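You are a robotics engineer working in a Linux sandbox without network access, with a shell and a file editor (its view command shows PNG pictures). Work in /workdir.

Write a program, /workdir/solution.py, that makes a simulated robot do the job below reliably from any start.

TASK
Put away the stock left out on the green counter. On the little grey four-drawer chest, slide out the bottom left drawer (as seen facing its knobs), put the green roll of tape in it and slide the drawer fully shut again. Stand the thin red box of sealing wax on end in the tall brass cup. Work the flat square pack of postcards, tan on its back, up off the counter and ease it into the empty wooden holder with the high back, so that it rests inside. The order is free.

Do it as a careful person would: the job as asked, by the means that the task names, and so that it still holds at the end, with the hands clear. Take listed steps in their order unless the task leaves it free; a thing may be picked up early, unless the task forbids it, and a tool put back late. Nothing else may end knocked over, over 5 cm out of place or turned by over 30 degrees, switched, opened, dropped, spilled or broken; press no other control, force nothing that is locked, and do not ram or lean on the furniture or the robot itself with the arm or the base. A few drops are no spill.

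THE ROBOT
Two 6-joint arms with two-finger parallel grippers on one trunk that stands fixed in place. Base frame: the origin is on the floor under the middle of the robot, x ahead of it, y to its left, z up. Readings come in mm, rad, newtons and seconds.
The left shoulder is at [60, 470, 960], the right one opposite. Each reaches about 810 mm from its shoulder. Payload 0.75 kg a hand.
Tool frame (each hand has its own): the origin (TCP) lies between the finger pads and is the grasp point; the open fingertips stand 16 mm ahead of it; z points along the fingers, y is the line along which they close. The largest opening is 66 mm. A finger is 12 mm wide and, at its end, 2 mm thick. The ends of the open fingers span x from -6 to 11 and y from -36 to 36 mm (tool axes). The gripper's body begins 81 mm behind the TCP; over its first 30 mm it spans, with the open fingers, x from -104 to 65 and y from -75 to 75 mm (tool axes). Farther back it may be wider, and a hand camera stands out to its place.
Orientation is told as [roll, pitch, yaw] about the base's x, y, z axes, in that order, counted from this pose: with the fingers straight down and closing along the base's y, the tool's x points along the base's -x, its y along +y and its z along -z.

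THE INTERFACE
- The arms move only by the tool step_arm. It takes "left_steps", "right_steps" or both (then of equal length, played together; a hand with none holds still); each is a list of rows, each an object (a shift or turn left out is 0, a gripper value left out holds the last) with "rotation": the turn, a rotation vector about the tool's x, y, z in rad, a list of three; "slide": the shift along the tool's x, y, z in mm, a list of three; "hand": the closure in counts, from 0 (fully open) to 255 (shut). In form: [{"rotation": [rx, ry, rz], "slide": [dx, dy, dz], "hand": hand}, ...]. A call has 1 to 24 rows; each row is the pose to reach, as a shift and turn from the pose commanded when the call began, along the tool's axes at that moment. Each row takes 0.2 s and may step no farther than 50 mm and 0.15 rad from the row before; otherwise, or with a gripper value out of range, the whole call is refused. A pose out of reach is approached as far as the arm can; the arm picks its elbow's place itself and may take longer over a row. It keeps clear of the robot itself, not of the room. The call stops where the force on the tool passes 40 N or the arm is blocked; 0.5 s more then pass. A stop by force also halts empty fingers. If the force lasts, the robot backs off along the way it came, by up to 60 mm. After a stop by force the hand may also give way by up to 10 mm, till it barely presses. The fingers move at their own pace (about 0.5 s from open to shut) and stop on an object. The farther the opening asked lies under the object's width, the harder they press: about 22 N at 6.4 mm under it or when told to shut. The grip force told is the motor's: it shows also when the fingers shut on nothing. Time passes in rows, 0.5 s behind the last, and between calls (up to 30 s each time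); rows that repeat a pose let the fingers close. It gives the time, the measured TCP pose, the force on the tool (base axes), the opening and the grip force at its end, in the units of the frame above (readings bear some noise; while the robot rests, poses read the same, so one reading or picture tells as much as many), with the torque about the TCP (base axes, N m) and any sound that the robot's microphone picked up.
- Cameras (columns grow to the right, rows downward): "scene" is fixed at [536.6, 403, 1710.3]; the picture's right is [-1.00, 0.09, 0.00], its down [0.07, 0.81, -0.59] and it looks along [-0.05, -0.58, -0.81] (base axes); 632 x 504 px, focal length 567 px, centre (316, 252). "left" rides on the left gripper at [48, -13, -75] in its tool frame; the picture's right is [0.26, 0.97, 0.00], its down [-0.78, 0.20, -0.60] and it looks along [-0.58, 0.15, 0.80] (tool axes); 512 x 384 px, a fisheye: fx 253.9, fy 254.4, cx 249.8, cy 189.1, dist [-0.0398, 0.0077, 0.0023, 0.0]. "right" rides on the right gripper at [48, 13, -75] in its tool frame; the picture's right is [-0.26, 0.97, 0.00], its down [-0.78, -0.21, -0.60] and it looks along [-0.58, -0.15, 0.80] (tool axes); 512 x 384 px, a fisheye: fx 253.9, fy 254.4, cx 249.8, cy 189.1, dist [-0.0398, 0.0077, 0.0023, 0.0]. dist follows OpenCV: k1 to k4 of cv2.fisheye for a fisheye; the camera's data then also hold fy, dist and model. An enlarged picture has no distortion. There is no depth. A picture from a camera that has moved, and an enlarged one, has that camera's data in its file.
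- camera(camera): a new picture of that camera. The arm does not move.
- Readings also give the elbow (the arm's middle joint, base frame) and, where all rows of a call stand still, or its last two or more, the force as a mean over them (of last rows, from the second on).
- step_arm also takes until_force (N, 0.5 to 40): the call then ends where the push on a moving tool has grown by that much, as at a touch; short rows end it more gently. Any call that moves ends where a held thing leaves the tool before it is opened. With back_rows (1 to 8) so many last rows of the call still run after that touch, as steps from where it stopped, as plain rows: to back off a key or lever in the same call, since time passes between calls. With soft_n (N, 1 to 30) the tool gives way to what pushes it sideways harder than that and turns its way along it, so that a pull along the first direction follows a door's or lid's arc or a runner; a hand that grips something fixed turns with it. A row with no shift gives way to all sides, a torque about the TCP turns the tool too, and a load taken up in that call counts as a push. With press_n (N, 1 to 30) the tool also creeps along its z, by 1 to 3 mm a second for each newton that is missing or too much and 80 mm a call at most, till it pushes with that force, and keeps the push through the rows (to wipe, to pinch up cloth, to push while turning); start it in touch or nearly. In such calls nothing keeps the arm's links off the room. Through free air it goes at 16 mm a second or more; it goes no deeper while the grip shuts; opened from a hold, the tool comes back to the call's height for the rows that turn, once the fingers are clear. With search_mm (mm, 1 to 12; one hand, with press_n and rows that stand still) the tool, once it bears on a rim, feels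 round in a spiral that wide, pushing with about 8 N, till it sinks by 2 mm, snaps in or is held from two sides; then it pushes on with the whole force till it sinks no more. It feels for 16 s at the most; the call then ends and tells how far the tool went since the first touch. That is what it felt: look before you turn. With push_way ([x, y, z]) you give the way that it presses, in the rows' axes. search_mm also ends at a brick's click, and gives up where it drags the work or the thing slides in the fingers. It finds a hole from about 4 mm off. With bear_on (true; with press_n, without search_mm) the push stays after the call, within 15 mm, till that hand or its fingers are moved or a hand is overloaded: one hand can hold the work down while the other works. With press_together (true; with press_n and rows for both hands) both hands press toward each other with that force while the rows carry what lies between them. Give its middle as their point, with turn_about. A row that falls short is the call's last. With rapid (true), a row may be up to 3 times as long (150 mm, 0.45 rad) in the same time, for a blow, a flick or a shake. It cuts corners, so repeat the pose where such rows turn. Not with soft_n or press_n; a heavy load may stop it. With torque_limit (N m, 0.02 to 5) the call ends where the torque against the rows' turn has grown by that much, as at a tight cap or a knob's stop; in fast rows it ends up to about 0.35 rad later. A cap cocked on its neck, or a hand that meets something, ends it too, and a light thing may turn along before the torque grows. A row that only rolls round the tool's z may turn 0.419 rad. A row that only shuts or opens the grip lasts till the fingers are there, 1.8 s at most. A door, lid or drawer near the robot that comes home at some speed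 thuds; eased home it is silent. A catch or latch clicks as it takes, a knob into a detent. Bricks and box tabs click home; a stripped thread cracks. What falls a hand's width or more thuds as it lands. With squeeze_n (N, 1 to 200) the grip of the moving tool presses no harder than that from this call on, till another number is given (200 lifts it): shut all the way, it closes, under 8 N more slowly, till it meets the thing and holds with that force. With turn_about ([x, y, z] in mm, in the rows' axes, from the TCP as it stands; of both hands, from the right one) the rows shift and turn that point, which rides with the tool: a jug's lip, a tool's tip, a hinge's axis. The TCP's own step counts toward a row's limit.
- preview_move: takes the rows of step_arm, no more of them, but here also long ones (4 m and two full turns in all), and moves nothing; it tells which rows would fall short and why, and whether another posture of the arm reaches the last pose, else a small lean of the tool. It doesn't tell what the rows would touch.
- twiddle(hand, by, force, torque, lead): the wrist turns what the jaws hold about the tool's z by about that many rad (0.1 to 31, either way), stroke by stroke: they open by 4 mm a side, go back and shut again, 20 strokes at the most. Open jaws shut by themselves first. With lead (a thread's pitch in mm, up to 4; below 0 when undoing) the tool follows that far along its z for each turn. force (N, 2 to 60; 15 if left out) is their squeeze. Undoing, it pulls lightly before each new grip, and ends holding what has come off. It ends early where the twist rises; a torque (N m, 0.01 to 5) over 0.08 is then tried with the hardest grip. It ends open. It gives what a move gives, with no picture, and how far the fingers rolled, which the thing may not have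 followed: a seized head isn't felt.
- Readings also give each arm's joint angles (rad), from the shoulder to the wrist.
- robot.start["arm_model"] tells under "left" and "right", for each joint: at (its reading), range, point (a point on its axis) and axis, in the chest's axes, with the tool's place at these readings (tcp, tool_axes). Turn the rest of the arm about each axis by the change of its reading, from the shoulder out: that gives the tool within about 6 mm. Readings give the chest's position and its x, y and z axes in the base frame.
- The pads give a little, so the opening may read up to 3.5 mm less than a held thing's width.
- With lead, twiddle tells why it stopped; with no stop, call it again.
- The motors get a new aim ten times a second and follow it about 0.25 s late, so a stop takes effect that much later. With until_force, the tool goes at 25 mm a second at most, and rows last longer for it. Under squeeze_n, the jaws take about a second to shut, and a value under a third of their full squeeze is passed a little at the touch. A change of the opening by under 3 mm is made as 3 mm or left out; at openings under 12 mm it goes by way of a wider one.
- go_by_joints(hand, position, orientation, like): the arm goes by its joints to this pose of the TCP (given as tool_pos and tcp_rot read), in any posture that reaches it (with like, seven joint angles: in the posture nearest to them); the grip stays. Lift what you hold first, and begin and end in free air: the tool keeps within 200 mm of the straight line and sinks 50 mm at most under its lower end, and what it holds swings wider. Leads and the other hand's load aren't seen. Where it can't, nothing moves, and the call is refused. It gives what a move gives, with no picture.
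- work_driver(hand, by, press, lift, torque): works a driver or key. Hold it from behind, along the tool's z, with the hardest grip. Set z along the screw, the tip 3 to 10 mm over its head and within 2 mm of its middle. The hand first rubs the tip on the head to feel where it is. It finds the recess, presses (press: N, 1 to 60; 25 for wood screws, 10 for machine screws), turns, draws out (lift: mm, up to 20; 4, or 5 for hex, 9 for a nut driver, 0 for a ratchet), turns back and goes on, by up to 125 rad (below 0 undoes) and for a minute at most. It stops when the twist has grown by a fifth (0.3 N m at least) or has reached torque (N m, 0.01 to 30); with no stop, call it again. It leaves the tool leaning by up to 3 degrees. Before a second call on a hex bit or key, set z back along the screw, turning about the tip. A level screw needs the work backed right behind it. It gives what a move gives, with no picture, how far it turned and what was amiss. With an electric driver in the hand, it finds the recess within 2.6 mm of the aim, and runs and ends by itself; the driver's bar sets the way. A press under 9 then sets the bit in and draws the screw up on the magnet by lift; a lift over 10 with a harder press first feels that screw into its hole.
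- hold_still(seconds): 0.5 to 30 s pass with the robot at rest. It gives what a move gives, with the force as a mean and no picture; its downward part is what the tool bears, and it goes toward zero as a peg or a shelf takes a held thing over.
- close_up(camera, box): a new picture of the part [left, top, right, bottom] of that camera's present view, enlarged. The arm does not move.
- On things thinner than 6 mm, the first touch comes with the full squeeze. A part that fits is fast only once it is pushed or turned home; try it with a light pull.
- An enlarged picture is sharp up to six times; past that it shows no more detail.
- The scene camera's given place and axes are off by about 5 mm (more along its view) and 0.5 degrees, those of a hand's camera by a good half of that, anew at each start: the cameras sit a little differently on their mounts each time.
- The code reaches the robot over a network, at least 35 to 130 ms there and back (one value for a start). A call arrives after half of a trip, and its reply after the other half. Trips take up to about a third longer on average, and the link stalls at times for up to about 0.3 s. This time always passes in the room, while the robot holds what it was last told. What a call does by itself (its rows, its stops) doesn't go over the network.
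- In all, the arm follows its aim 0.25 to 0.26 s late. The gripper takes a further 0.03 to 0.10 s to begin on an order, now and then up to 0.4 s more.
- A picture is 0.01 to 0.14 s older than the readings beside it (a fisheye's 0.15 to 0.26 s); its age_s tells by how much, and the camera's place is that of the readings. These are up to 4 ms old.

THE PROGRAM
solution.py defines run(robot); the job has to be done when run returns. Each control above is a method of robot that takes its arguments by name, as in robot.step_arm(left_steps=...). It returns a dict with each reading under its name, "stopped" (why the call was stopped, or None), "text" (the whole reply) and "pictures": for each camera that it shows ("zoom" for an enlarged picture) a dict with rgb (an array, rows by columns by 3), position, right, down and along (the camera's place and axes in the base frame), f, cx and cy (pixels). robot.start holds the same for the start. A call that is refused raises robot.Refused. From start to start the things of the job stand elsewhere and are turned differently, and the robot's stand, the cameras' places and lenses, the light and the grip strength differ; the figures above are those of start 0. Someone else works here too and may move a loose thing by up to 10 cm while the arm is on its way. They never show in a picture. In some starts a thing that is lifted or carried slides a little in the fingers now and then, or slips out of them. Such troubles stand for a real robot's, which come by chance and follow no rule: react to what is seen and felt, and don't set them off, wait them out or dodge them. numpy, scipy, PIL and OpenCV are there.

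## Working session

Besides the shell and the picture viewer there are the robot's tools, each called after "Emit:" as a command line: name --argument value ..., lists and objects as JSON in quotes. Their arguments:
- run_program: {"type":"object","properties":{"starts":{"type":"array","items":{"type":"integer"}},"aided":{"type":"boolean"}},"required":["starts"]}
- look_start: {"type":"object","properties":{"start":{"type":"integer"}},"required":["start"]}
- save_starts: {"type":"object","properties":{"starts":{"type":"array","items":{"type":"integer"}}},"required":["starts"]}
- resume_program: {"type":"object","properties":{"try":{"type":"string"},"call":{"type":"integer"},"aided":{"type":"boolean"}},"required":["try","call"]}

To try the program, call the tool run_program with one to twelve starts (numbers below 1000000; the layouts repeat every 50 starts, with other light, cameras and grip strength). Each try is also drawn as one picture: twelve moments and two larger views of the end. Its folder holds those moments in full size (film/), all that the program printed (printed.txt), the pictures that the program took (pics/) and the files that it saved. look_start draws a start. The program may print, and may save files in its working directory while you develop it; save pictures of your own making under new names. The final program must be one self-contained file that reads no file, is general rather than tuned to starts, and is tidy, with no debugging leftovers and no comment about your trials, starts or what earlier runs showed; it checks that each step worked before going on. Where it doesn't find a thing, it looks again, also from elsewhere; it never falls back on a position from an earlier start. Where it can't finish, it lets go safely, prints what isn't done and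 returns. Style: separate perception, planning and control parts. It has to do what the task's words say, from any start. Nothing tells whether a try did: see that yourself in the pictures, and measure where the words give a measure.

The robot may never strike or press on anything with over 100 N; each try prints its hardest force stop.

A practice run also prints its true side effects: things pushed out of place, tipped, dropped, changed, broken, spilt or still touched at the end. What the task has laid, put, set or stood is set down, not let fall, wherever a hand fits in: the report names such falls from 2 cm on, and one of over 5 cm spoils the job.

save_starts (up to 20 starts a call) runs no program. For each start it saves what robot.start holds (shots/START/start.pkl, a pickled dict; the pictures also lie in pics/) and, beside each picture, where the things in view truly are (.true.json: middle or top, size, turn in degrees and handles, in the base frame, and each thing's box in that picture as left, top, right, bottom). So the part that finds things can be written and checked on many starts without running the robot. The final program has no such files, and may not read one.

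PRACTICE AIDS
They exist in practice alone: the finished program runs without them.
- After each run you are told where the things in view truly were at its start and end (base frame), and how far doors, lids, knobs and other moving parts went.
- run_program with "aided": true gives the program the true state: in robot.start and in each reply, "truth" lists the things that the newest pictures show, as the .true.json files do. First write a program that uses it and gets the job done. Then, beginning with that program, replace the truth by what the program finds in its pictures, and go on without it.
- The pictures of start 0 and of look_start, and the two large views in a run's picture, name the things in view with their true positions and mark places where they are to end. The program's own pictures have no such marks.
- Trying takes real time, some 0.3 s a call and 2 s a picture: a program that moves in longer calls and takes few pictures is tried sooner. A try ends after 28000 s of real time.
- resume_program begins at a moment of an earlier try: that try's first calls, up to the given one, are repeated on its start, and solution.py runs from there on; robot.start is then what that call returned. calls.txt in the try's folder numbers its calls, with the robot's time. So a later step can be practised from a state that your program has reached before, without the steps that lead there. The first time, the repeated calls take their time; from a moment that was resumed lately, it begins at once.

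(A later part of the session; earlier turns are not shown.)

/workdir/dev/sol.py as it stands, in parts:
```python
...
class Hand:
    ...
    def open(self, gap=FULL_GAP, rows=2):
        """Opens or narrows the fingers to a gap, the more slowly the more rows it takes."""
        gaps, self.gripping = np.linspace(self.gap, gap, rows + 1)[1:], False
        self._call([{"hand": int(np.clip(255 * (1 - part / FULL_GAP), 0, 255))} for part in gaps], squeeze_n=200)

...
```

```bash
cd /workdir/dev; cp -r parts parts_033; cat build.py; cat main.py; cat parts/p1_geometry.py parts/p2_models.py
```

```text
import glob,sys
src=''.join(open(p).read() for p in sorted(glob.glob('/workdir/dev/parts/p*.py'))).rstrip()+'\n'
open('/workdir/dev/sol.py','w').write(src)
if len(sys.argv)>1:
    extra='' if sys.argv[1]=='final' else ''.join('\n\n'+open(f'/workdir/dev/{a}.py').read() for a in sys.argv[1:])
    open('/workdir/solution.py','w').write(src+extra)
run = _harness(run)
"""Puts the stock on the shop counter away: wax into the cup, tape into the drawer, cards into the holder.

Parts, in order: geometry, the models of robot and things, perception, planning, control, the job.
Lengths are in mm, angles in rad unless a name says degrees; poses are 4 x 4 matrices in the base frame.
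"""
import collections
import contextlib
import functools
import itertools

import cv2
import numpy as np
from scipy.spatial.transform import Rotation


class Setback(Exception):
    """A step did not work out; the job may look again and retry it."""


class NoRoom(Setback):
    """As things stand, no good way was found to do a step."""


class Slipped(Setback):
    """A held thing has come loose."""


class NotFound(Setback):
    """A thing was not found from any place."""


# ======================================================================================================
# Geometry
# ======================================================================================================

X, Y, Z = np.eye(3)
inverse = np.linalg.inv


def length(vectors):
    return np.linalg.norm(vectors, axis=-1)


def unit(vectors):
    return vectors / (length(vectors)[..., None] + 1e-12)


def pose(place=(0, 0, 0), rotation=np.eye(3)):
    """A pose, or a stack of them if either argument is a stack."""
    place, rotation = np.asarray(place, float), np.asarray(rotation, float)
    result = np.zeros(np.broadcast_shapes(place.shape[:-1], rotation.shape[:-2]) + (4, 4))
    result[..., :3, :3], result[..., :3, 3], result[..., 3, 3] = rotation, place, 1
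    return result


def shift(x=0, y=0, z=0):
    return pose(np.stack(np.broadcast_arrays(x, y, z), -1))


def turn(axis, angle):
    """Rotation matrices about the coordinate axis numbered 0, 1 or 2."""
    angle = np.asarray(angle, float)
    i, j = (axis + 1) % 3, (axis + 2) % 3
    result = np.zeros(angle.shape + (3, 3))
    result[..., axis, axis] = 1
    result[..., i, i] = result[..., j, j] = np.cos(angle)
    result[..., j, i], result[..., i, j] = np.sin(angle), -np.sin(angle)
    return result


def spin(axis, degrees):
    return pose(rotation=turn(axis, np.radians(degrees)))


def carry(frame, points):
    """Points given in a frame, or in each of a stack of frames, as seen from outside it."""
    return np.asarray(points, float) @ np.swapaxes(frame[..., :3, :3], -1, -2) + frame[..., None, :3, 3]


def from_twist(twist):
    return pose(twist[:3], Rotation.from_rotvec(twist[3:]).as_matrix())


def to_twist(frame):
    return np.r_[frame[:3, 3], Rotation.from_matrix(frame[:3, :3]).as_rotvec()]


def adjoint(frame):
    """Maps a twist in the frame's axes to the same twist about the outer origin."""
    rotation = frame[:3, :3]
    return np.block([[rotation, np.cross(frame[:3, 3], rotation.T).T], [np.zeros((3, 3)), rotation]])


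def apart(first, second):
    """Distance and angle between two poses."""
    twist = to_twist(inverse(first) @ second)
    return length(twist[:3]), length(twist[3:])


def between(first, last, step=6.0):
    """Evenly spaced poses along the straight way from the first (left out) to the last."""
    twist = to_twist(inverse(first) @ last)
    count = int(max(length(twist[:3]), 200 * length(twist[3:])) / step) + 1
    return np.array([first @ from_twist(twist * k / count) for k in range(1, count + 1)])


def azimuth(vector):
    return np.degrees(np.arctan2(vector[..., 1], vector[..., 0]))


def grid(*axes):
    """All combinations of the axes' values, one array for each axis."""
    return [values.ravel() for values in np.meshgrid(*axes, indexing="ij")]


# ======================================================================================================
# Models: the robot
# ======================================================================================================

FINGERS_DOWN = np.diag([-1.0, 1, -1])
WRIST_TO_TOOL = np.array([[0.0, 0, 1], [0, 1, 0], [-1, 0, 0]])
UPPER_ARM, FOREARM, HAND_LENGTH = np.array([60.0, 0, 300]), 300.0, 199.8
# The elbow is kept bent: near full stretch the joints' friction reads as a force that stops the arm.
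JOINT_LOW = np.array([-2.95, -1.7, 0.72, -2.95, 0.2, -2.95])
JOINT_HIGH = np.array([2.95, 1.15, 3.0, 2.95, 2.12, 2.95])
FULL_GAP = 66.0
FINGERTIP = 16.0

# Sections through a finger: z, least and greatest x, least and greatest distance from the pad's plane.
FINGER = np.array([[16, -1.5, 9, 0, 2.5], [-17, -12.5, 15.5, 2, 15], [-32, -18, 18, 4, 21.5],
                   [-37, -20, 21.5, 5, 31], [-50, -25, 24, 6, 31], [-81, -30, 20, 8, 33]])


def aim(heading, pitch, roll=0):
    """Tool turned to a heading, pitched below the horizon and rolled from camera-below, all in degrees."""
    return spin(2, heading) @ spin(1, np.asarray(pitch) - 90) @ pose(rotation=FINGERS_DOWN) @ spin(2, roll)


def finger_balls():
    balls = []
    for z in (14.5, 11, 7, 2, -4, -11, -19, -29, -41, -55, -70):
        x0, x1, y0, y1 = (np.interp(-z, -FINGER[:, 0], column) for column in FINGER.T[1:])
        radius = (y1 - y0) / 2
        balls += [(x, y0 + radius, z, radius) for x in np.linspace(x0 + 0.7 * radius, x1 - 0.7 * radius, 3)]
    return np.array(balls)


FINGER_BALLS = finger_balls()


class Arm:
    """Kinematics and bulk of one arm. The methods take stacks of joint angles or poses, too."""

    def __init__(self, side):
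        self.sign = 1 if side == "right" else -1
        self.shoulder = np.array([60.0, -470 * self.sign, 960])
        right, along = unit(np.array([-0.256 * self.sign, 0.967, 0])), np.array([-0.576, -0.153 * self.sign, 0.803])
        down = unit(np.cross(along, right))
        self.camera = pose((48, 13 * self.sign, -75), np.c_[right, down, np.cross(right, down)])
        self.body = np.array([(0, y, -97, 26) for y in (-55, -28, 0, 28, 55)]
                             + [(-45, 0, -115, 20), (-82, 0, -107, 33), (48, 13 * self.sign, -90, 20),
                                (0, 0, -135, 32), (0, 0, -170, 35), (0, 0, -200, 42)], float)

    def from_reading(self, angles):
        return np.array(angles)[[0, 1, 3, 4, 5, 6]] * [self.sign, 1, 1, self.sign, 1, self.sign]

    def chain(self, q):
        """Elbow, wrist, tool pose and the six joint axes."""
        waist = turn(2, q[..., 0])
        upper = waist @ turn(1, q[..., 1])
        fore = upper @ turn(1, q[..., 2] - np.pi / 2) @ turn(0, q[..., 3])
        hand = fore @ turn(1, q[..., 4])
        elbow = self.shoulder + upper @ UPPER_ARM
        wrist = elbow + fore[..., 0] * FOREARM
        tool = pose(wrist + hand[..., 0] * HAND_LENGTH, hand @ turn(0, q[..., 5]) @ WRIST_TO_TOOL)
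        return elbow, wrist, tool, (waist[..., 2], waist[..., 1], waist[..., 1], fore[..., 0], fore[..., 1], hand[..., 0])

    def tool(self, q):
        return self.chain(q)[2]

    def jacobian(self, q):
        """The tool's twist about the base's origin for each joint."""
        elbow, wrist, _, axes = self.chain(q)
        pivots = [self.shoulder, self.shoulder, elbow, wrist, wrist, wrist]
        return np.c_[np.cross(pivots, axes), axes].T

    def solve(self, tool):
        """Joint angles for a tool pose, elbow up and wrist bent down; out of reach they break the limits."""
        wrist = tool[..., :3, 3] - tool[..., :3, 2] * HAND_LENGTH - self.shoulder
        upper, crook = length(UPPER_ARM), np.arctan2(UPPER_ARM[0], UPPER_ARM[2])
        bend = np.arccos(np.clip((length(wrist) ** 2 - upper ** 2 - FOREARM ** 2) / (2 * upper * FOREARM), -1, 1))
        waist = np.arctan2(wrist[..., 1], wrist[..., 0])
        lean = (np.arctan2(length(wrist[..., :2]), wrist[..., 2]) - crook
                - np.arctan2(FOREARM * np.sin(bend), upper + FOREARM * np.cos(bend)))
        fore = turn(2, waist) @ turn(1, lean + bend + crook - np.pi / 2)
        rest = np.swapaxes(fore, -1, -2) @ tool[..., :3, :3] @ WRIST_TO_TOOL.T
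        return np.stack([waist, lean, bend + crook, np.arctan2(rest[..., 1, 0], -rest[..., 2, 0]),
                         np.arccos(np.clip(rest[..., 0, 0], -1, 1)), np.arctan2(rest[..., 0, 1], rest[..., 0, 2])], -1)

    @staticmethod
    def leeway(q):
        """How far the joints are from their nearest limit."""
        return np.minimum(q - JOINT_LOW, JOINT_HIGH - q).min(-1)

    def hand_balls(self, gap):
        finger = FINGER_BALLS + [0, gap / 2, 0, 0]
        return np.r_[finger, finger * [1, -1, 1, 1], self.body]

    def link_balls(self, q):
        """Centres and radii of balls that cover the upper arm and the forearm."""
        elbow, wrist = (point[..., None, :] for point in self.chain(q)[:2])
        upper, fore = np.linspace(0.5, 0.85, 3)[:, None], np.linspace(0, 0.85, 7)[:, None]
        centres = np.concatenate([self.shoulder + (elbow - self.shoulder) * upper, elbow + (wrist - elbow) * fore], -2)
        return centres, np.array([42.0] * 3 + [50] + [38] * 6)

    def dead_band(self, q):
        """How far the joints rest from their command after moving up and after moving down."""
        elbow, wrist, tool, _ = self.chain(q)
        weights = 0.9 * elbow + 0.7 * wrist + 0.8 * (wrist + 80 * tool[:3, 2]) - 2.4 * self.shoulder
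        load = (weights[0] * np.cos(q[0]) + weights[1] * np.sin(q[0])) / 100
        sag = np.array([0, 5.3 + 2.2 * load, 7, 0, 1, 0])
        friction = np.array([3.2, 12.6 + 0.86 * abs(load), 9.5, 4, 4.5, 4])
        return np.array([sag - friction, sag + friction]) / 1000


ARMS = {side: Arm(side) for side in ("left", "right")}
OTHER = {"left": "right", "right": "left"}


# ======================================================================================================
# Models: the things
# ======================================================================================================

class Shape:
    """A thing in its own frame: solids (boxes, upright tubes) and the edges that show in a picture."""

    def __init__(self):
        self.boxes, self.tubes = np.zeros((0, 2, 3)), []
        self.lines, self.rings, self.walls, self.knobs = [], [], [], []
        self.paint = np.zeros((0, 3))

    def solid(self, low, high):
        self.boxes = np.r_[self.boxes, [[low, high]]]
        return self

    def line(self, *corners):
        self.lines += [(np.array(a, float), np.array(b, float)) for a, b in zip(corners, corners[1:])]
        return self

    def frame(self, x0, x1, y0, y1, z):
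        return self.line((x0, y0, z), (x1, y0, z), (x1, y1, z), (x0, y1, z), (x0, y0, z))

    def edges(self, low, high):
        for z in (low[2], high[2]):
            self.frame(low[0], high[0], low[1], high[1], z)
        for x, y in itertools.product((low[0], high[0]), (low[1], high[1])):
            self.line((x, y, low[2]), (x, y, high[2]))
        return self

    def block(self, low, high):
        return self.edges(low, high).solid(low, high)

    def knob(self, centre):
        self.knobs.append(centre)
        return self.solid(centre - [2.5, 3, 3], centre + [KNOB_OUT, 3, 3])

    def round_solid(self, middle, inner, outer, bottom, top):
        self.tubes.append((np.array(middle, float), inner, outer, bottom, top))
        return self

    def tube(self, inner, outer, bottom, top):
        self.rings += [(outer, bottom), (outer, top)]
        self.walls.append((outer, bottom, top))
        return self.round_solid((0, 0), inner, outer, bottom, top)

    def painted(self, xs, ys, zs):
        """Marks points that show the thing's own colour from any side."""
        self.paint = np.stack(grid(xs, ys, zs), -1).astype(float)
        return self

    def outline(self, eye, step):
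        """Points on the edges as seen from the eye, hidden ones included, and the edges' directions."""
        points, ways = [], []
        lines = list(self.lines)
        for radius, bottom, top in self.walls:
            if length(eye[:2]) > radius:
                for angle in np.arctan2(eye[1], eye[0]) + np.array([1, -1]) * np.arccos(radius / length(eye[:2])):
                    foot = radius * turn(2, angle)[:, 0]
                    lines.append((foot + bottom * Z, foot + top * Z))
        for a, b in lines:
            count = max(1, int(length(b - a) / step))
            points.append(a + (b - a) * ((np.arange(count) + 0.5) / count)[:, None])
            ways.append(np.tile(unit(b - a), (count, 1)))
        circles = [(z * Z, radius, X, Y) for radius, z in self.rings]
        for centre in self.knobs:
            sight = unit((eye - centre) / KNOB_SQUASH)
            across = unit(np.cross(sight, Z))
            circles.append((centre, KNOB_RADIUS, across * KNOB_SQUASH, np.cross(sight, across) * KNOB_SQUASH))
        for centre, radius, u, v in circles:
            angles = np.linspace(0, 2 * np.pi, max(10, int(6.3 * radius / step)), endpoint=False)[:, None]
            points.append(centre + radius * (u * np.cos(angles) + v * np.sin(angles)))
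            ways.append(v * np.cos(angles) - u * np.sin(angles))
        return np.concatenate(points), np.concatenate(ways)

    def skin(self):
        return self.outline(np.zeros(3), 7)[0]

    def hides(self, points, eye):
        """Which points the solids cover from the eye."""
        sight = eye - points
        sight = np.where(np.abs(sight) < 1e-6, 1e-6, sight)
        a, b = (self.boxes[:, :1] + 0.4 - points) / sight, (self.boxes[:, 1:] - 0.4 - points) / sight
        hidden = (np.maximum(np.minimum(a, b).max(-1), 0) < np.minimum(np.maximum(a, b).min(-1), 1)).any(0)
        square = (sight[:, :2] ** 2).sum(1)
        for middle, inner, outer, bottom, top in self.tubes:
            flat, radii = points[:, :2] - middle, np.array([[inner + 0.6], [outer - 0.6]])
            mixed = (flat * sight[:, :2]).sum(1)
            root = mixed ** 2 - square * ((flat ** 2).sum(1) - radii ** 2)
            along = (np.multiply.outer([1, -1], np.sqrt(np.maximum(root, 0))) - mixed) / square
            z = points[:, 2] + along * sight[:, 2]
            hidden |= ((root > 0) & (along > 0) & (along < 1) & (z > bottom + 0.3) & (z < top - 0.3)).any((0, 1))
            along = ((bottom + top) / 2 - points[:, 2]) / sight[:, 2]
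            radius = length(flat + along[:, None] * sight[:, :2])
            hidden |= (along > 0) & (along < 1) & (radius > radii[0]) & (radius < radii[1])
        return hidden

    def distance(self, points):
        """Signed distance from the solids."""
        excesses = [np.abs(points - (low + high) / 2) - (high - low) / 2 for low, high in self.boxes]
        excesses += [np.stack([np.abs(length(points[..., :2] - middle) - (inner + outer) / 2) - (outer - inner) / 2,
                               np.abs(points[..., 2] - (bottom + top) / 2) - (top - bottom) / 2], -1)
                     for middle, inner, outer, bottom, top in self.tubes]
        excesses += [length(points - centre)[..., None] - KNOB_RADIUS for centre in self.knobs]
        return np.min([length(np.maximum(e, 0)) + np.minimum(e.max(-1), 0) for e in excesses], axis=0)


COUNTER_TOP = 860.0
COUNTER_DEPTH, COUNTER_WIDTH = 550.0, 1300.0
WAX_HALF = np.array([7.0, 54, 23])
PACK_HALF = np.array([52.5, 50, 3.5])
TAPE_INNER, TAPE_OUTER, TAPE_HALF = 14.6, 21.6, 7.5
CUP_INNER, CUP_OUTER, CUP_FLOOR, CUP_HEIGHT = 40.5, 43.0, 4.0, 100.0
HOLDER_HALF, HOLDER_WALL = np.array([62.5, 52.5]), 4.5
HOLDER_FLOOR, HOLDER_RIM, HOLDER_BACK = 5.0, 30.0, 82.5
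CHEST_FRONT = -36.0
KNOB_OUT, KNOB_RADIUS, KNOB_SQUASH = 10.0, 5.8, np.array([0.7, 1, 1])
KNOB = np.array([-KNOB_OUT, 0, 34.5])
DRAWER_SIZE, DRAWER_WALL, DRAWER_FLOOR, DRAWER_RIM, DRAWER_TRAVEL = (66.0, 68.6), 2.0, 8.0, 64.0, 50.0
DRAWER_SHUT = shift(CHEST_FRONT, 38, 0)


def counter_shape():
    """From the top's front right corner: the counter, the wall, the till, the lamp and what else stands there."""
    shape = Shape().frame(0, COUNTER_DEPTH, 0, COUNTER_WIDTH, 0)
    shape.line((100, 940, 2), (440, 940, 2), (440, 940, 82), (100, 940, 82), (100, 940, 2))
    shape.solid((0, 0, -800), (COUNTER_DEPTH, COUNTER_WIDTH, 0)).solid((560, -300, -100), (700, 1500, 900))
    shape.solid((88, 940, 0), (440, 1280, 115)).solid((330, 960, 100), (435, 1260, 215))
    shape.solid((55, 1060, 20), (88, 1170, 70))
    shape.round_solid((373, 120), 0, 85, 0, 35).solid((350, 110, 30), (458, 130, 330))
    shape.solid((220, 110, 330), (458, 130, 456)).round_solid((188, 120), 0, 38, 395, 456)
    shape.round_solid((168, 120), 0, 60, 345, 395).round_solid((160, 120), 0, 80, 300, 345)
    shape.solid((398, 350, 0), (512, 408, 270))
    return shape.round_solid((487, 480), 0, 42, 0, 70).round_solid((440, 840), 0, 25, 0, 57)


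def chest_shape():
    """From the middle of the footprint, knobs toward -x; the bottom left drawer is a thing of its own."""
    front, back = CHEST_FRONT, -CHEST_FRONT
    shape = Shape().edges((front, -78, 0), (back, 78, 135)).painted((-25, 25), (-60, 0, 60), (30, 110))
    shape.solid((front, -78, 0), (back, 2, 135)).solid((front, -78, 65.5), (back, 78, 135))
    shape.solid((front, 74, 0), (back, 78, 135)).solid((back - 4, -78, 0), (back, 78, 135))
    for y, z in ((-38, 0), (-38, 65.5), (38, 65.5)):
        shape.knob(KNOB + [front, y, z])
    return shape


def drawer_shape():
    """From the foot of the middle of the drawer's face."""
    (x, y), wall, low, high = DRAWER_SIZE, DRAWER_WALL, DRAWER_FLOOR - 3, DRAWER_RIM
    shape = Shape().edges((0, -y / 2, low), (x, y / 2, high)).knob(KNOB)
    shape.solid((0, -y / 2, low), (wall, y / 2, high)).solid((x - wall, -y / 2, low), (x, y / 2, high))
    shape.solid((0, -y / 2, low), (x, wall - y / 2, high)).solid((0, y / 2 - wall, low), (x, y / 2, high))
    return shape.solid((0, -y / 2, low), (x, y / 2, DRAWER_FLOOR))


def holder_shape():
    """From the middle of the footprint, the high back toward +y."""
    (x, y), wall = HOLDER_HALF, HOLDER_WALL
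    shape = Shape().frame(-x, x, -y, y, 0).frame(-x, x, y - wall, y, HOLDER_BACK)
    shape.line((-x, y - wall, HOLDER_RIM), (-x, -y, HOLDER_RIM), (x, -y, HOLDER_RIM), (x, y - wall, HOLDER_RIM))
    for side in (-x, x):
        shape.line((side, -y, 0), (side, -y, HOLDER_RIM)).line((side, y, 0), (side, y, HOLDER_BACK))
        shape.line((side, y - wall, HOLDER_RIM), (side, y - wall, HOLDER_BACK))
    shape.solid((-x, -y, 0), (wall - x, y, HOLDER_RIM)).solid((x - wall, -y, 0), (x, y, HOLDER_RIM))
    shape.solid((-x, -y, 0), (x, wall - y, HOLDER_RIM)).solid((-x, y - wall, 0), (x, y, HOLDER_BACK))
    return shape.solid((-x, -y, 0), (x, y, HOLDER_FLOOR)).painted((-50, -17, 17, 50), (-40, 0, 40), (18,))


def cup_shape():
    shape = Shape().tube(CUP_INNER, CUP_OUTER, 0, CUP_HEIGHT).solid((-30, -30, 0), (30, 30, CUP_FLOOR))
    return shape.painted((-22, 22), (-22, 22), (15, 50, 85))


def tape_shape():
    shape = Shape().tube(TAPE_INNER, TAPE_OUTER, -TAPE_HALF, TAPE_HALF)
    shape.rings += [(TAPE_INNER, -TAPE_HALF), (TAPE_INNER, TAPE_HALF)]
    return shape.painted((-12.8, 12.8), (-12.8, 12.8), (-4, 4))


def finger_shape(gap):
    """The straight edges of both fingers that their own camera sees against the room."""
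    shape = Shape()
    corners = np.array([(-23.0, 5.45, -48.2), (-1.15, -0.35, 15.4), (8.8, 0.1, 16.4), (15.7, 13.95, -17.2)])
    for sign in (1, -1):
        shape.line(*(corners + [0, gap / 2, 0]) * [1, sign, 1])
    return shape


def stand_shape():
    """In the base frame: the robot's table, its mast and the feet of its arms."""
    shape = Shape().solid((-220, -600, 733), (180, 600, 833)).solid((-150, -40, 800), (-70, 40, 1600))
    for arm in ARMS.values():
        shape.round_solid(arm.shoulder[:2], 0, 110, 800, 925)
    return shape


ROBOT_STAND = stand_shape()
SHAPES = {
    "counter": counter_shape(), "chest": chest_shape(), "drawer": drawer_shape(), "holder": holder_shape(),
    "cup": cup_shape(), "tape": tape_shape(),
    "wax": Shape().block(-WAX_HALF, WAX_HALF).painted((0,), (-45, -22, 0, 22, 45), (-14, 0, 14)),
    "pack": Shape().block(-PACK_HALF, PACK_HALF).painted((-42, -14, 14, 42), (-40, 0, 40), (0,)),
}
```

```bash
cd /workdir/dev; cat parts/p3_perception.py
```

```text
# ======================================================================================================
# Perception: what is believed about the arms, the cameras and the things
# ======================================================================================================

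PLAY = np.array([3, 2, 3, 7, 6.5, 8]) / 1000
JOINT_DOUBT = np.array([20, 12, 15, 45, 35, 45]) / 1000
FLEX_DOUBT = np.array([1.5] * 3 + [0.005] * 3)
ON_COUNTER = np.array([10, 10, 0.2, 0.002, 0.002, 0.15])
LET_GO = np.array([4, 4, 1.5, 0.05, 0.05, 0.08])


class Belief:
    """A Kalman filter over joint offsets, backlash, camera mounts and the poses of the things.

    Each frame hangs on a parent (None is the base) by an anchor pose, which a twist in the state corrects.
    The tools hang on their arms. Joint readings are only the motors' angles, so they need correcting too.
    """

    def __init__(self, start):
        self.blocks, self.mean, self.cov = {}, np.zeros(0), np.zeros((0, 0))
        self.ties, self.motors, self.slack, self.gap = {}, {}, {}, {}
        self.missing = set()
        scene = start["pictures"]["scene"]
        axes = Rotation.from_matrix(np.c_[scene["right"], scene["down"], scene["along"]]).as_matrix()
        self._add("scene camera", [5, 5, 9, 0.008, 0.008, 0.008])
        self.ties["scene camera"] = None, pose(scene["position"], axes)
        for side, arm in ARMS.items():
            self._add(side, FLEX_DOUBT)
            self._add(side + " joints", JOINT_DOUBT)
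            self._add(side + " play", [0.35])
            self._add(side + " camera", [2, 2, 3.5, 0.005, 0.005, 0.005])
            self.ties[side + " camera"] = side, arm.camera
            self.motors[side], self.slack[side] = arm.from_reading(start[side + "_joint angles"]), np.zeros(6)
            self.gap[side] = start[side + "_opening"]
        for name in SHAPES:
            self._add(name, np.zeros(6))

    def _add(self, name, doubt):
        self.blocks[name] = slice(len(self.mean), len(self.mean) + len(doubt))
        self.mean = np.r_[self.mean, np.zeros(len(doubt))]
        self.cov = np.diag(np.r_[np.diag(self.cov), np.square(doubt)])

    def __getitem__(self, name):
        return self.frame(name)[0]

    def things(self):
        return [name for name in SHAPES if name in self.ties]

    def knows(self, name):
        return name in self.ties and name not in self.missing

    def places(self):
        return {name: self[name] for name in self.things() if name not in self.missing}

    def parent(self, name):
        return self.ties[name][0] if name in self.ties else None

    def held(self, side):
        return next((name for name in self.things() if self.parent(name) == side), None)

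    def within_parent(self, name):
        return self.ties[name][1] @ from_twist(self.state(name))

    def state(self, name):
        return self.mean[self.blocks[name]]

    def save(self):
        return self.mean.copy(), self.cov.copy(), dict(self.ties), set(self.missing)

    def restore(self, saved):
        self.mean, self.cov, self.ties, self.missing = (part.copy() for part in saved)

    def play(self, side):
        return PLAY * np.clip(1.3 + self.state(side + " play"), 0.3, 2.5)

    def links(self, side):
        """The true joint angles."""
        return self.motors[side] + self.state(side + " joints") - self.play(side) * self.slack[side]

    def frame(self, name):
        """A frame's pose and how its twist about the base's origin changes with the state."""
        motion = np.zeros((6, len(self.mean)))
        if name in ARMS:
            where, jacobian = ARMS[name].tool(self.links(name)), ARMS[name].jacobian(self.links(name))
            motion[:, self.blocks[name + " joints"]] = jacobian
            motion[:, self.blocks[name + " play"]] = -jacobian @ (PLAY * self.slack[name])[:, None]
        else:
            parent, where = self.ties[name]
            if parent:
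                above, motion = self.frame(parent)
                where = above @ where
        where = where @ from_twist(self.state(name))
        motion[:, self.blocks[name]] += adjoint(where)
        return where, motion

    def put(self, name, where, doubt=ON_COUNTER, parent=None):
        """Starts afresh on a thing; its pose and the doubt about it are in the parent's axes."""
        block = self.blocks[name]
        self.ties[name] = parent, where
        self.missing.discard(name)
        self.mean[block] = self.cov[block] = self.cov[:, block] = 0
        self.loosen(name, doubt)

    def loosen(self, name, doubt):
        into_own = adjoint(pose(rotation=self.ties[name][1][:3, :3].T))
        self.cov[self.blocks[name], self.blocks[name]] += into_own @ np.diag(np.square(doubt)) @ into_own.T

    def moved(self, side, motors):
        """Takes in new motor angles: gears change flank, and what was learnt about the flex fades."""
        change = motors - self.motors[side]
        self.slack[side] = np.clip(self.slack[side] + change / self.play(side), -1, 1)
        self.motors[side] = motors
        block, kept = self.blocks[side], np.exp(-length(change) / 1.5)
        self.mean[block] *= kept
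        self.cov[block] *= kept
        self.cov[:, block] *= kept
        self.cov[block, block] += np.diag((1 - kept ** 2) * FLEX_DOUBT ** 2)

    def balls(self, side):
        """Centres and radii of the balls that cover an arm and its hand."""
        hand = ARMS[side].hand_balls(self.gap[side])
        centres, radii = ARMS[side].link_balls(self.links(side))
        return np.r_[centres, carry(self[side], hand[:, :3])], np.r_[radii, hand[:, 3]]


# ======================================================================================================
# Perception: pictures
# ======================================================================================================

GAMMA = 1.8


def tones_of(rgb):
    """Brightness, redness and blueness, on a scale that the strength of the lighting only shifts."""
    red, green, blue = np.log(rgb.astype(np.float32) + 15).transpose(2, 0, 1)
    return np.dstack([(red + green + blue) / 3, 2 * (red - green), blue - (red + green) / 2])


class View:
    """One picture with its lens, the parts of it that the robot covers, and its edges."""

    TURNS = 12

    def __init__(self, camera, picture, belief):
        self.camera, self.rgb = camera, np.asarray(picture["rgb"])
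        self.focal = np.array([picture["f"], picture.get("fy", picture["f"])])
        self.centre = np.array([picture["cx"], picture["cy"]])
        self.fisheye = picture["dist"] if picture.get("model") == "fisheye" else None
        self.size = np.array(self.rgb.shape[1::-1])
        self.tones, self.light = tones_of(self.rgb), self.rgb.astype(np.float32) ** GAMMA
        self.pose = belief[camera + " camera"]
        self.blind = self._blind_parts(belief)
        self._edge_distances, self._nearness = None, {}

    def project(self, points):
        local = (points - self.pose[:3, 3]) @ self.pose[:3, :3]
        if self.fisheye is None:
            return self.centre + self.focal * local[..., :2] / np.maximum(local[..., 2:], 1)
        angle = np.arctan2(length(local[..., :2]), local[..., 2])[..., None]
        bent = angle * (1 + sum(k * angle ** (2 * n + 2) for n, k in enumerate(self.fisheye)))
        return self.centre + self.focal * bent * unit(local[..., :2])

    def slopes(self, points):
        """How each point's pixel moves with the point, as points x 2 x 3."""
        return np.stack([self.project(points + 0.1 * axis) - self.project(points) for axis in (X, Y, Z)], -1) / 0.1

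    def normals(self, points, ways):
        along = unit(self.project(points + 0.5 * ways) - self.project(points))
        return along[..., ::-1] * [-1, 1]

    def lookup(self, image, pixels):
        column, row = np.moveaxis(np.clip(np.rint(pixels), 0, self.size - 1).astype(int), -1, 0)
        return image[row, column]

    def shows(self, points):
        return ~self.lookup(self.blind, self.project(points))

    def pixel_size(self, point):
        return length(point - self.pose[:3, 3]) / self.focal[0]

    def silhouette(self, shape, where):
        """A mask of the pixels that a thing covers."""
        mask = np.zeros(self.rgb.shape[:2], np.uint8)
        points = carry(where, shape.skin)
        points = points[(points - self.pose[:3, 3]) @ self.pose[:3, 2] > 0]
        if len(points) > 2:
            cv2.fillConvexPoly(mask, cv2.convexHull(np.clip(self.project(points), -5000, 5000).astype(np.int32)), 1)
        return mask > 0

    def _blind_parts(self, belief):
        blind = np.zeros(self.rgb.shape[:2], np.uint8)
        for side in ARMS:
            if side == self.camera:
                self._draw_fingers(blind, belief[side], belief.gap[side])
                continue
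            for centre, radius in zip(*belief.balls(side)):
                if (centre - self.pose[:3, 3]) @ self.pose[:3, 2] > radius:
                    middle = np.clip(self.project(centre), -5000, 5000).astype(int)
                    cv2.circle(blind, tuple(middle.tolist()), int((radius + 2) / self.pixel_size(centre)), 1, -1)
        if self.fisheye is not None:
            rows, columns = np.indices(blind.shape)
            blind[np.hypot(columns - self.centre[0], rows - self.centre[1]) > 268] = 1
        blind[[0, -1]] = blind[:, [0, -1]] = 1
        return cv2.dilate(blind, np.ones((7, 7), np.uint8)) > 0

    def _draw_fingers(self, blind, tool, gap):
        corners = np.array([(x, y + gap / 2, z) for z, *xy in FINGER for x in xy[:2] for y in xy[2:]])
        mix = np.linspace(0, 1, 6)[:, None, None, None]
        for sign, first in itertools.product((1, -1), range(0, len(corners) - 4, 4)):
            piece = corners[first:first + 8] * [1, sign, 1]
            cloud = (piece[:, None] * mix + piece * (1 - mix)).reshape(-1, 3)
            cv2.fillConvexPoly(blind, cv2.convexHull(np.rint(self.project(carry(tool, cloud))).astype(np.int32)), 1)

    def edges_across(self, points, normals, reach):
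        """Offsets and strengths of the edges met along each point's normal, within the reach in pixels.

        Blur spreads light evenly, so an edge lies where the light changes most; its strength goes by the tones.
        """
        steps = np.arange(-reach - 3, reach + 3.01, 0.5)
        pixels, profile = self.project(points), 0
        for aside in (-1.5, 0, 1.5):
            path = (pixels + aside * normals[:, ::-1] * [1, -1])[:, None] + steps[:, None] * normals[:, None]
            profile = profile + cv2.remap(self.light, path.astype(np.float32), None, cv2.INTER_LINEAR,
                                          borderMode=cv2.BORDER_REPLICATE) / 3
        taps = np.arange(-4, 5) / 2
        kernel = taps * np.exp(-taps ** 2)
        change, contrast = (length(cv2.filter2D(layers, -1, (kernel / (kernel @ taps))[None].astype(np.float32)))
                            for layers in (profile, tones_of(profile ** (1 / GAMMA))))
        before, here, after, contrast = change[:, 5:-7], change[:, 6:-6], change[:, 7:-5], contrast[:, 6:-6]
        peak = (here > before) & (here >= after)
        offsets = steps[6:-6] + peak * 0.25 * (before - after) / np.minimum(before - 2 * here + after, -1e-9)
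        return offsets, peak * contrast ** 2 / (contrast ** 2 + 0.04 ** 2)

    def edge_match(self, pixels, normals, spread):
        """For each pixel, how much nearer than usual an edge with that normal lies."""
        spread = int(np.clip(round(spread), 2, 12))
        if spread not in self._nearness:
            near = np.exp(-0.5 * (self._distances() / spread) ** 2)
            near -= np.array([cv2.blur(layer, (12 * spread + 1,) * 2) for layer in near])
            self._nearness[spread] = near * ~self.blind
        layer = np.rint(np.arctan2(normals[:, 1], normals[:, 0]) / np.pi * self.TURNS).astype(int) % self.TURNS
        column, row = np.moveaxis(np.clip(np.rint(pixels), 0, self.size - 1).astype(int), -1, 0)
        return self._nearness[spread][layer, row, column]

    def _distances(self):
        if self._edge_distances is None:
            smooth = cv2.GaussianBlur(self.tones, (0, 0), 0.9)
            dx, dy = cv2.Sobel(smooth, cv2.CV_32F, 1, 0) / 8, cv2.Sobel(smooth, cv2.CV_32F, 0, 1) / 8
            xx, xy, yy = (dx * dx).sum(2), (dx * dy).sum(2), (dy * dy).sum(2)
            angle = np.arctan2(2 * xy, xx - yy) / 2
            strength = np.sqrt((xx + yy + np.hypot(xx - yy, 2 * xy)) / 2)
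            rows, columns = np.indices(angle.shape, np.float32)
            edge = strength > 0.03
            for sign in (1, -1):
                edge &= strength >= cv2.remap(strength, columns + sign * np.cos(angle), rows + sign * np.sin(angle),
                                              cv2.INTER_LINEAR)
            layers = [edge & (np.cos(2 * (angle - k * np.pi / self.TURNS)) > np.cos(0.5)) for k in range(self.TURNS)]
            self._edge_distances = np.array([cv2.distanceTransform((~layer).astype(np.uint8), cv2.DIST_L2, 3)
                                             for layer in layers])
        return self._edge_distances


# ======================================================================================================
# Perception: fitting the models to a picture
# ======================================================================================================

MODEL_DOUBT = np.array([0.4] * 3 + [0.003] * 3)
FEWEST_POINTS = 8


def own_outline(view, shape, where, spacing=5):
    """A thing's edge points and directions that it doesn't hide itself, about so many pixels apart."""
    eye = carry(inverse(where), [view.pose[:3, 3]])[0]
    step = 12 if shape is SHAPES["counter"] else max(2.0, spacing * view.pixel_size(where[:3, 3]))
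    points, ways = shape.outline(eye, step)
    facing = ~shape.hides(points, eye)
    points, ways = carry(where, points[facing]), ways[facing] @ where[:3, :3].T
    strides = length(view.project(points + step * ways) - view.project(points)) / (0.6 * spacing)
    kept = np.diff(np.cumsum(np.minimum(strides, 1)) // 1, prepend=0) > 0
    return points[kept], ways[kept]


def uncovered(view, points, places, but):
    """Which points no other thing hides."""
    free = np.ones(len(points), bool)
    for name, where in places.items():
        if name != but:
            local = carry(inverse(where), np.r_[points + Z, [view.pose[:3, 3]]])
            free &= ~SHAPES[name].hides(local[:-1], local[-1])
    return free


class Sighting:
    """The edges of one thing, or of a camera's own fingers, as the belief expects them in a picture."""

    def __init__(self, belief, view, name, places):
        self.name, self.support = name, 0.0
        self.roughness = (MODEL_DOUBT * (3 if name == "counter" else 1)) ** 2
        where, motion = belief.frame(name)
        points, ways = own_outline(view, finger_shape(belief.gap[name]) if name in ARMS else SHAPES[name], where)
        seen = uncovered(view, points, places, name) & (name in ARMS or view.shows(points))
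        self.share = seen.sum() / max(len(seen), 1)
        self.points, self.normals = points[seen], view.normals(points[seen], ways[seen])
        if len(self.points) >= FEWEST_POINTS:
            middle = self.points.mean(0)
            slopes = view.slopes(self.points)
            self.flow = np.concatenate([slopes, np.cross((self.points - middle)[:, None], slopes)], -1)
            self.link = adjoint(pose(-middle)) @ (motion - belief.frame(view.camera + " camera")[1])

    def rate(self, matches):
        """Sets the support from each point's match; edges must be borne out in both directions of the picture."""
        spread = self.normals.T @ self.normals + 2 * np.eye(2)
        borne = (self.normals.T * matches) @ self.normals + 2 * matches.mean() * np.eye(2)
        self.support = np.sqrt(matches.mean() * max(np.linalg.eigvals(np.linalg.solve(spread, borne)).real.min(), 0))


def sightings(belief, view, names):
    view.pose = belief[view.camera + " camera"]
    places = belief.places()
    found = [Sighting(belief, view, name, places) for name in names]
    return [sighting for sighting in found if len(sighting.points) >= FEWEST_POINTS]


def fit(belief, view, names, guess=0, reaches=(7, 4, 2)):
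    """Updates the belief so that the named things' edges meet the picture's; gives their sightings."""
    prior, size = belief.mean.copy(), len(belief.mean)
    belief.mean += guess
    for reach in reaches:
        parts = sightings(belief, view, names)
        edges = [view.edges_across(part.points, part.normals, reach + 2) for part in parts]
        rows = [np.einsum("pi,pij->pj", part.normals, part.flow) for part in parts]
        twists = np.zeros((len(parts), 6))
        for width in np.geomspace(reach / 2, max(reach / 4, 0.7), 4):
            information, pull, terms = np.zeros((size, size)), np.zeros(size), []
            for part, (offsets, strengths), row, twist in zip(parts, edges, rows, twists):
                match = strengths * np.exp(-0.5 * ((offsets - (row @ twist)[:, None]) / width) ** 2)
                best = np.arange(len(row)), match.argmax(1)
                part.rate(match[best])
                weight = match[best] / (match[best] + 0.15) / 1.5 ** 2
                stiffness = row.T @ (row * weight[:, None])
                softened = inverse(np.eye(6) + stiffness * part.roughness)
                terms.append((softened @ stiffness, softened @ row.T @ (weight * offsets[best])))
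                information += part.link.T @ terms[-1][0] @ part.link
                pull += part.link.T @ terms[-1][1]
            system = np.eye(size) + belief.cov @ information
            step = np.linalg.solve(system, belief.cov @ pull + prior - belief.mean)
            twists = [part.link @ step + part.roughness * (force - stiffness @ part.link @ step)
                      for part, (stiffness, force) in zip(parts, terms)]
        belief.mean += step
    cov = np.linalg.solve(system, belief.cov)
    belief.cov = (cov + cov.T) / 2
    view.pose = belief[view.camera + " camera"]
    return {part.name: part for part in parts}


def rough_guesses(belief, view, names, count=3):
    """Changes of state that bring the edges near the picture's, sought where the belief is least sure."""
    parts = sightings(belief, view, names)
    if not parts:
        return [0]
    flow = np.concatenate([part.flow[::2] @ part.link for part in parts])
    pixels = np.concatenate([view.project(part.points[::2]) for part in parts])
    normals = np.concatenate([part.normals[::2] for part in parts])
    variances, axes = np.linalg.eigh(belief.cov)
    root = axes * np.sqrt(np.maximum(variances, 0))
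    _, spreads, ways = np.linalg.svd(flow.reshape(-1, len(root)) @ root / np.sqrt(len(flow)), full_matrices=False)
    if spreads[0] < 1.5:
        return [0]
    counts = np.minimum(np.rint(3 * spreads[:3] / 4.5), 10)
    sigmas = np.stack(grid(*(np.arange(-n, n + 1) * 3 / max(n, 1) for n in counts)), -1)
    changes = root @ ways[:3].T
    scores = view.edge_match(pixels + np.einsum("pij,gj->gpi", flow @ changes, sigmas), normals, 4).mean(1)
    scores -= 0.004 * (sigmas ** 2).sum(1)
    guesses = []
    while len(guesses) < count and scores.max() > -1:
        best = sigmas[scores.argmax()]
        guesses.append(changes @ best)
        scores[length((sigmas - best) * spreads[:3]) < 9] = -1
    return guesses


def best_fit(belief, view, names):
    """Fits from several rough guesses and keeps the fit that most edges bear out."""
    before, outcomes = belief.save(), []
    for guess in rough_guesses(belief, view, names):
        belief.restore(before)
        parts = fit(belief, view, names, guess)
        outcomes.append((sum((part.support - 0.2) * len(part.points) for part in parts.values()), parts, belief.save()))
    _, parts, after = max(outcomes, key=lambda outcome: outcome[0])
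    belief.restore(after)
    view.pose = belief[view.camera + " camera"]
    return parts
```

```bash
cd /workdir/dev; python3 build.py harness main; cat > /tmp/unused.py <<'E'
import ast,re,collections
src=open('/workdir/dev/sol.py').read()
t=ast.parse(src)
names=collections.Counter(); attrs=collections.Counter()
for n in ast.walk(t):
    if isinstance(n,ast.Name) and isinstance(n.ctx,ast.Load): names[n.id]+=1
    if isinstance(n,ast.Attribute) and isinstance(n.ctx,ast.Load): attrs[n.attr]+=1
for n in t.body:
    if isinstance(n,(ast.FunctionDef,ast.ClassDef)) and not names[n.name]: print('unused top',n.name)
    if isinstance(n,ast.Assign):
        for x in ast.walk(n):
            if isinstance(x,ast.Name) and isinstance(x.ctx,ast.Store) and not names[x.id]: print('unused const',x.id)
    if isinstance(n,ast.Import):
        for a in n.names:
            if not names[a.asname or a.name]: print('unused import',a.name)
    if isinstance(n,ast.ClassDef):
        for m in n.body:
            if isinstance(m,ast.FunctionDef) and not m.name.startswith('__') and not attrs[m.name]: print('unused method',n.name,m.name)
for n in ast.walk(t):
    if isinstance(n,ast.Attribute) and isinstance(n.ctx,ast.Store) and not attrs[n.attr]: print('unused attr',n.attr,n.lineno)
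    if isinstance(n,ast.FunctionDef):
        loads={x.id for x in ast.walk(n) if isinstance(x,ast.Name) and isinstance(x.ctx,ast.Load)}
        for x in ast.walk(n):
            if isinstance(x,ast.Name) and isinstance(x.ctx,ast.Store) and x.id not in loads and x.id!='_': print('unused local',n.name,x.id,x.lineno)
        for a in n.args.args:
            if a.arg not in loads and a.arg!='self': print('unused arg',n.name,a.arg,n.lineno)
import builtins
stores={x.id for x in ast.walk(t) if isinstance(x,ast.Name) and isinstance(x.ctx,ast.Store)}|{x.name for x in ast.walk(t) if isinstance(x,(ast.FunctionDef,ast.ClassDef,ast.ExceptHandler))}|{x.arg for x in ast.walk(t) if isinstance(x,ast.arg)}|{(a.asname or a.name) for x in ast.walk(t) if isinstance(x,(ast.Import,ast.ImportFrom)) for a in x.names}
for k in names:
    if k not in stores and not hasattr(builtins,k): print('undefined',k)
for i,l in enumerate(src.split('\n'),1):
    if len(l)>120: print('long',i,len(l))
    if re.search(r'#\s[^=]',l): print('comment',i,l.strip()[:130])
    if 'print(' in l: print('print',i,l.strip()[:130])
E
python3 /tmp/unused.py
```

```text
comment 33 # Geometry
comment 117 # Models: the robot
comment 123 # The elbow is kept bent: near full stretch the joints' friction reads as a force that stops the arm.
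comment 129 # Sections through a finger: z, least and greatest x, least and greatest distance from the pad's plane.
long 176 122
comment 231 # Models: the things
comment 438 # Perception: what is believed about the arms, the cameras and the things
comment 563 # Perception: pictures
comment 700 # Perception: fitting the models to a picture
comment 832 # Perception: finding things anywhere on the counter
comment 835 # Lowest and highest brightness, redness and blueness, counted from the counter's own.
comment 844 # The ways a thing can rest on the counter, the usual one first, each with the turns that tell apart.
comment 854 # The ways a dropped thing can lie propped on another, with one edge on the counter.
comment 860 # Where the stock belongs: the container, the height of its floor, and the x, y, yaws, tilts and turns it may rest at.
comment 873 # A pose in the parent's frame (None is the base), and the doubt about it; the arguments of Belief.put.
long 1008 122
comment 1156 # Planning: room to move, and ways through it
long 1235 122
long 1279 121
long 1292 121
comment 1322 # Planning: where to hold each thing and how to bring it to its place
comment 1325 # The arm, its tool's pose in the thing's frame, the gap to come with and the width that the fingers will meet.
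comment 1327 # The arm, its gap, and its tool's poses: clear of a thing, near it, touching it, any number moving it, clear again.
comment 1329 # In a container's frame, the tool's poses that bring a thing in, the gap to open to, and any poses that follow.
comment 1338 # Where a thing is easy to take: how far behind the counter's front, and at which y.
long 1375 122
long 1416 121
long 1449 121
comment 1455 # ---- The drawer and the tape
long 1515 121
long 1548 124
long 1574 123
comment 1605 # ---- The wax
comment 1686 # ---- The pack of postcards
long 1713 129
long 1715 123
long 1728 122
long 1749 125
comment 1769 # Control: one arm and its gripper
long 1834 122
long 1898 127
comment 1910 # The job
comment 1918 # The plans, best first, by which each thing can be moved on the counter; they give a grasp or a shove.
print 1951 print(f"Setback: {setback}.")
comment 1972 # ---- Chores
comment 2005 # ---- Skills
comment 2183 # ---- Looking and checking
long 2207 126
print 2277 print(f"Not done: {name}.")
```

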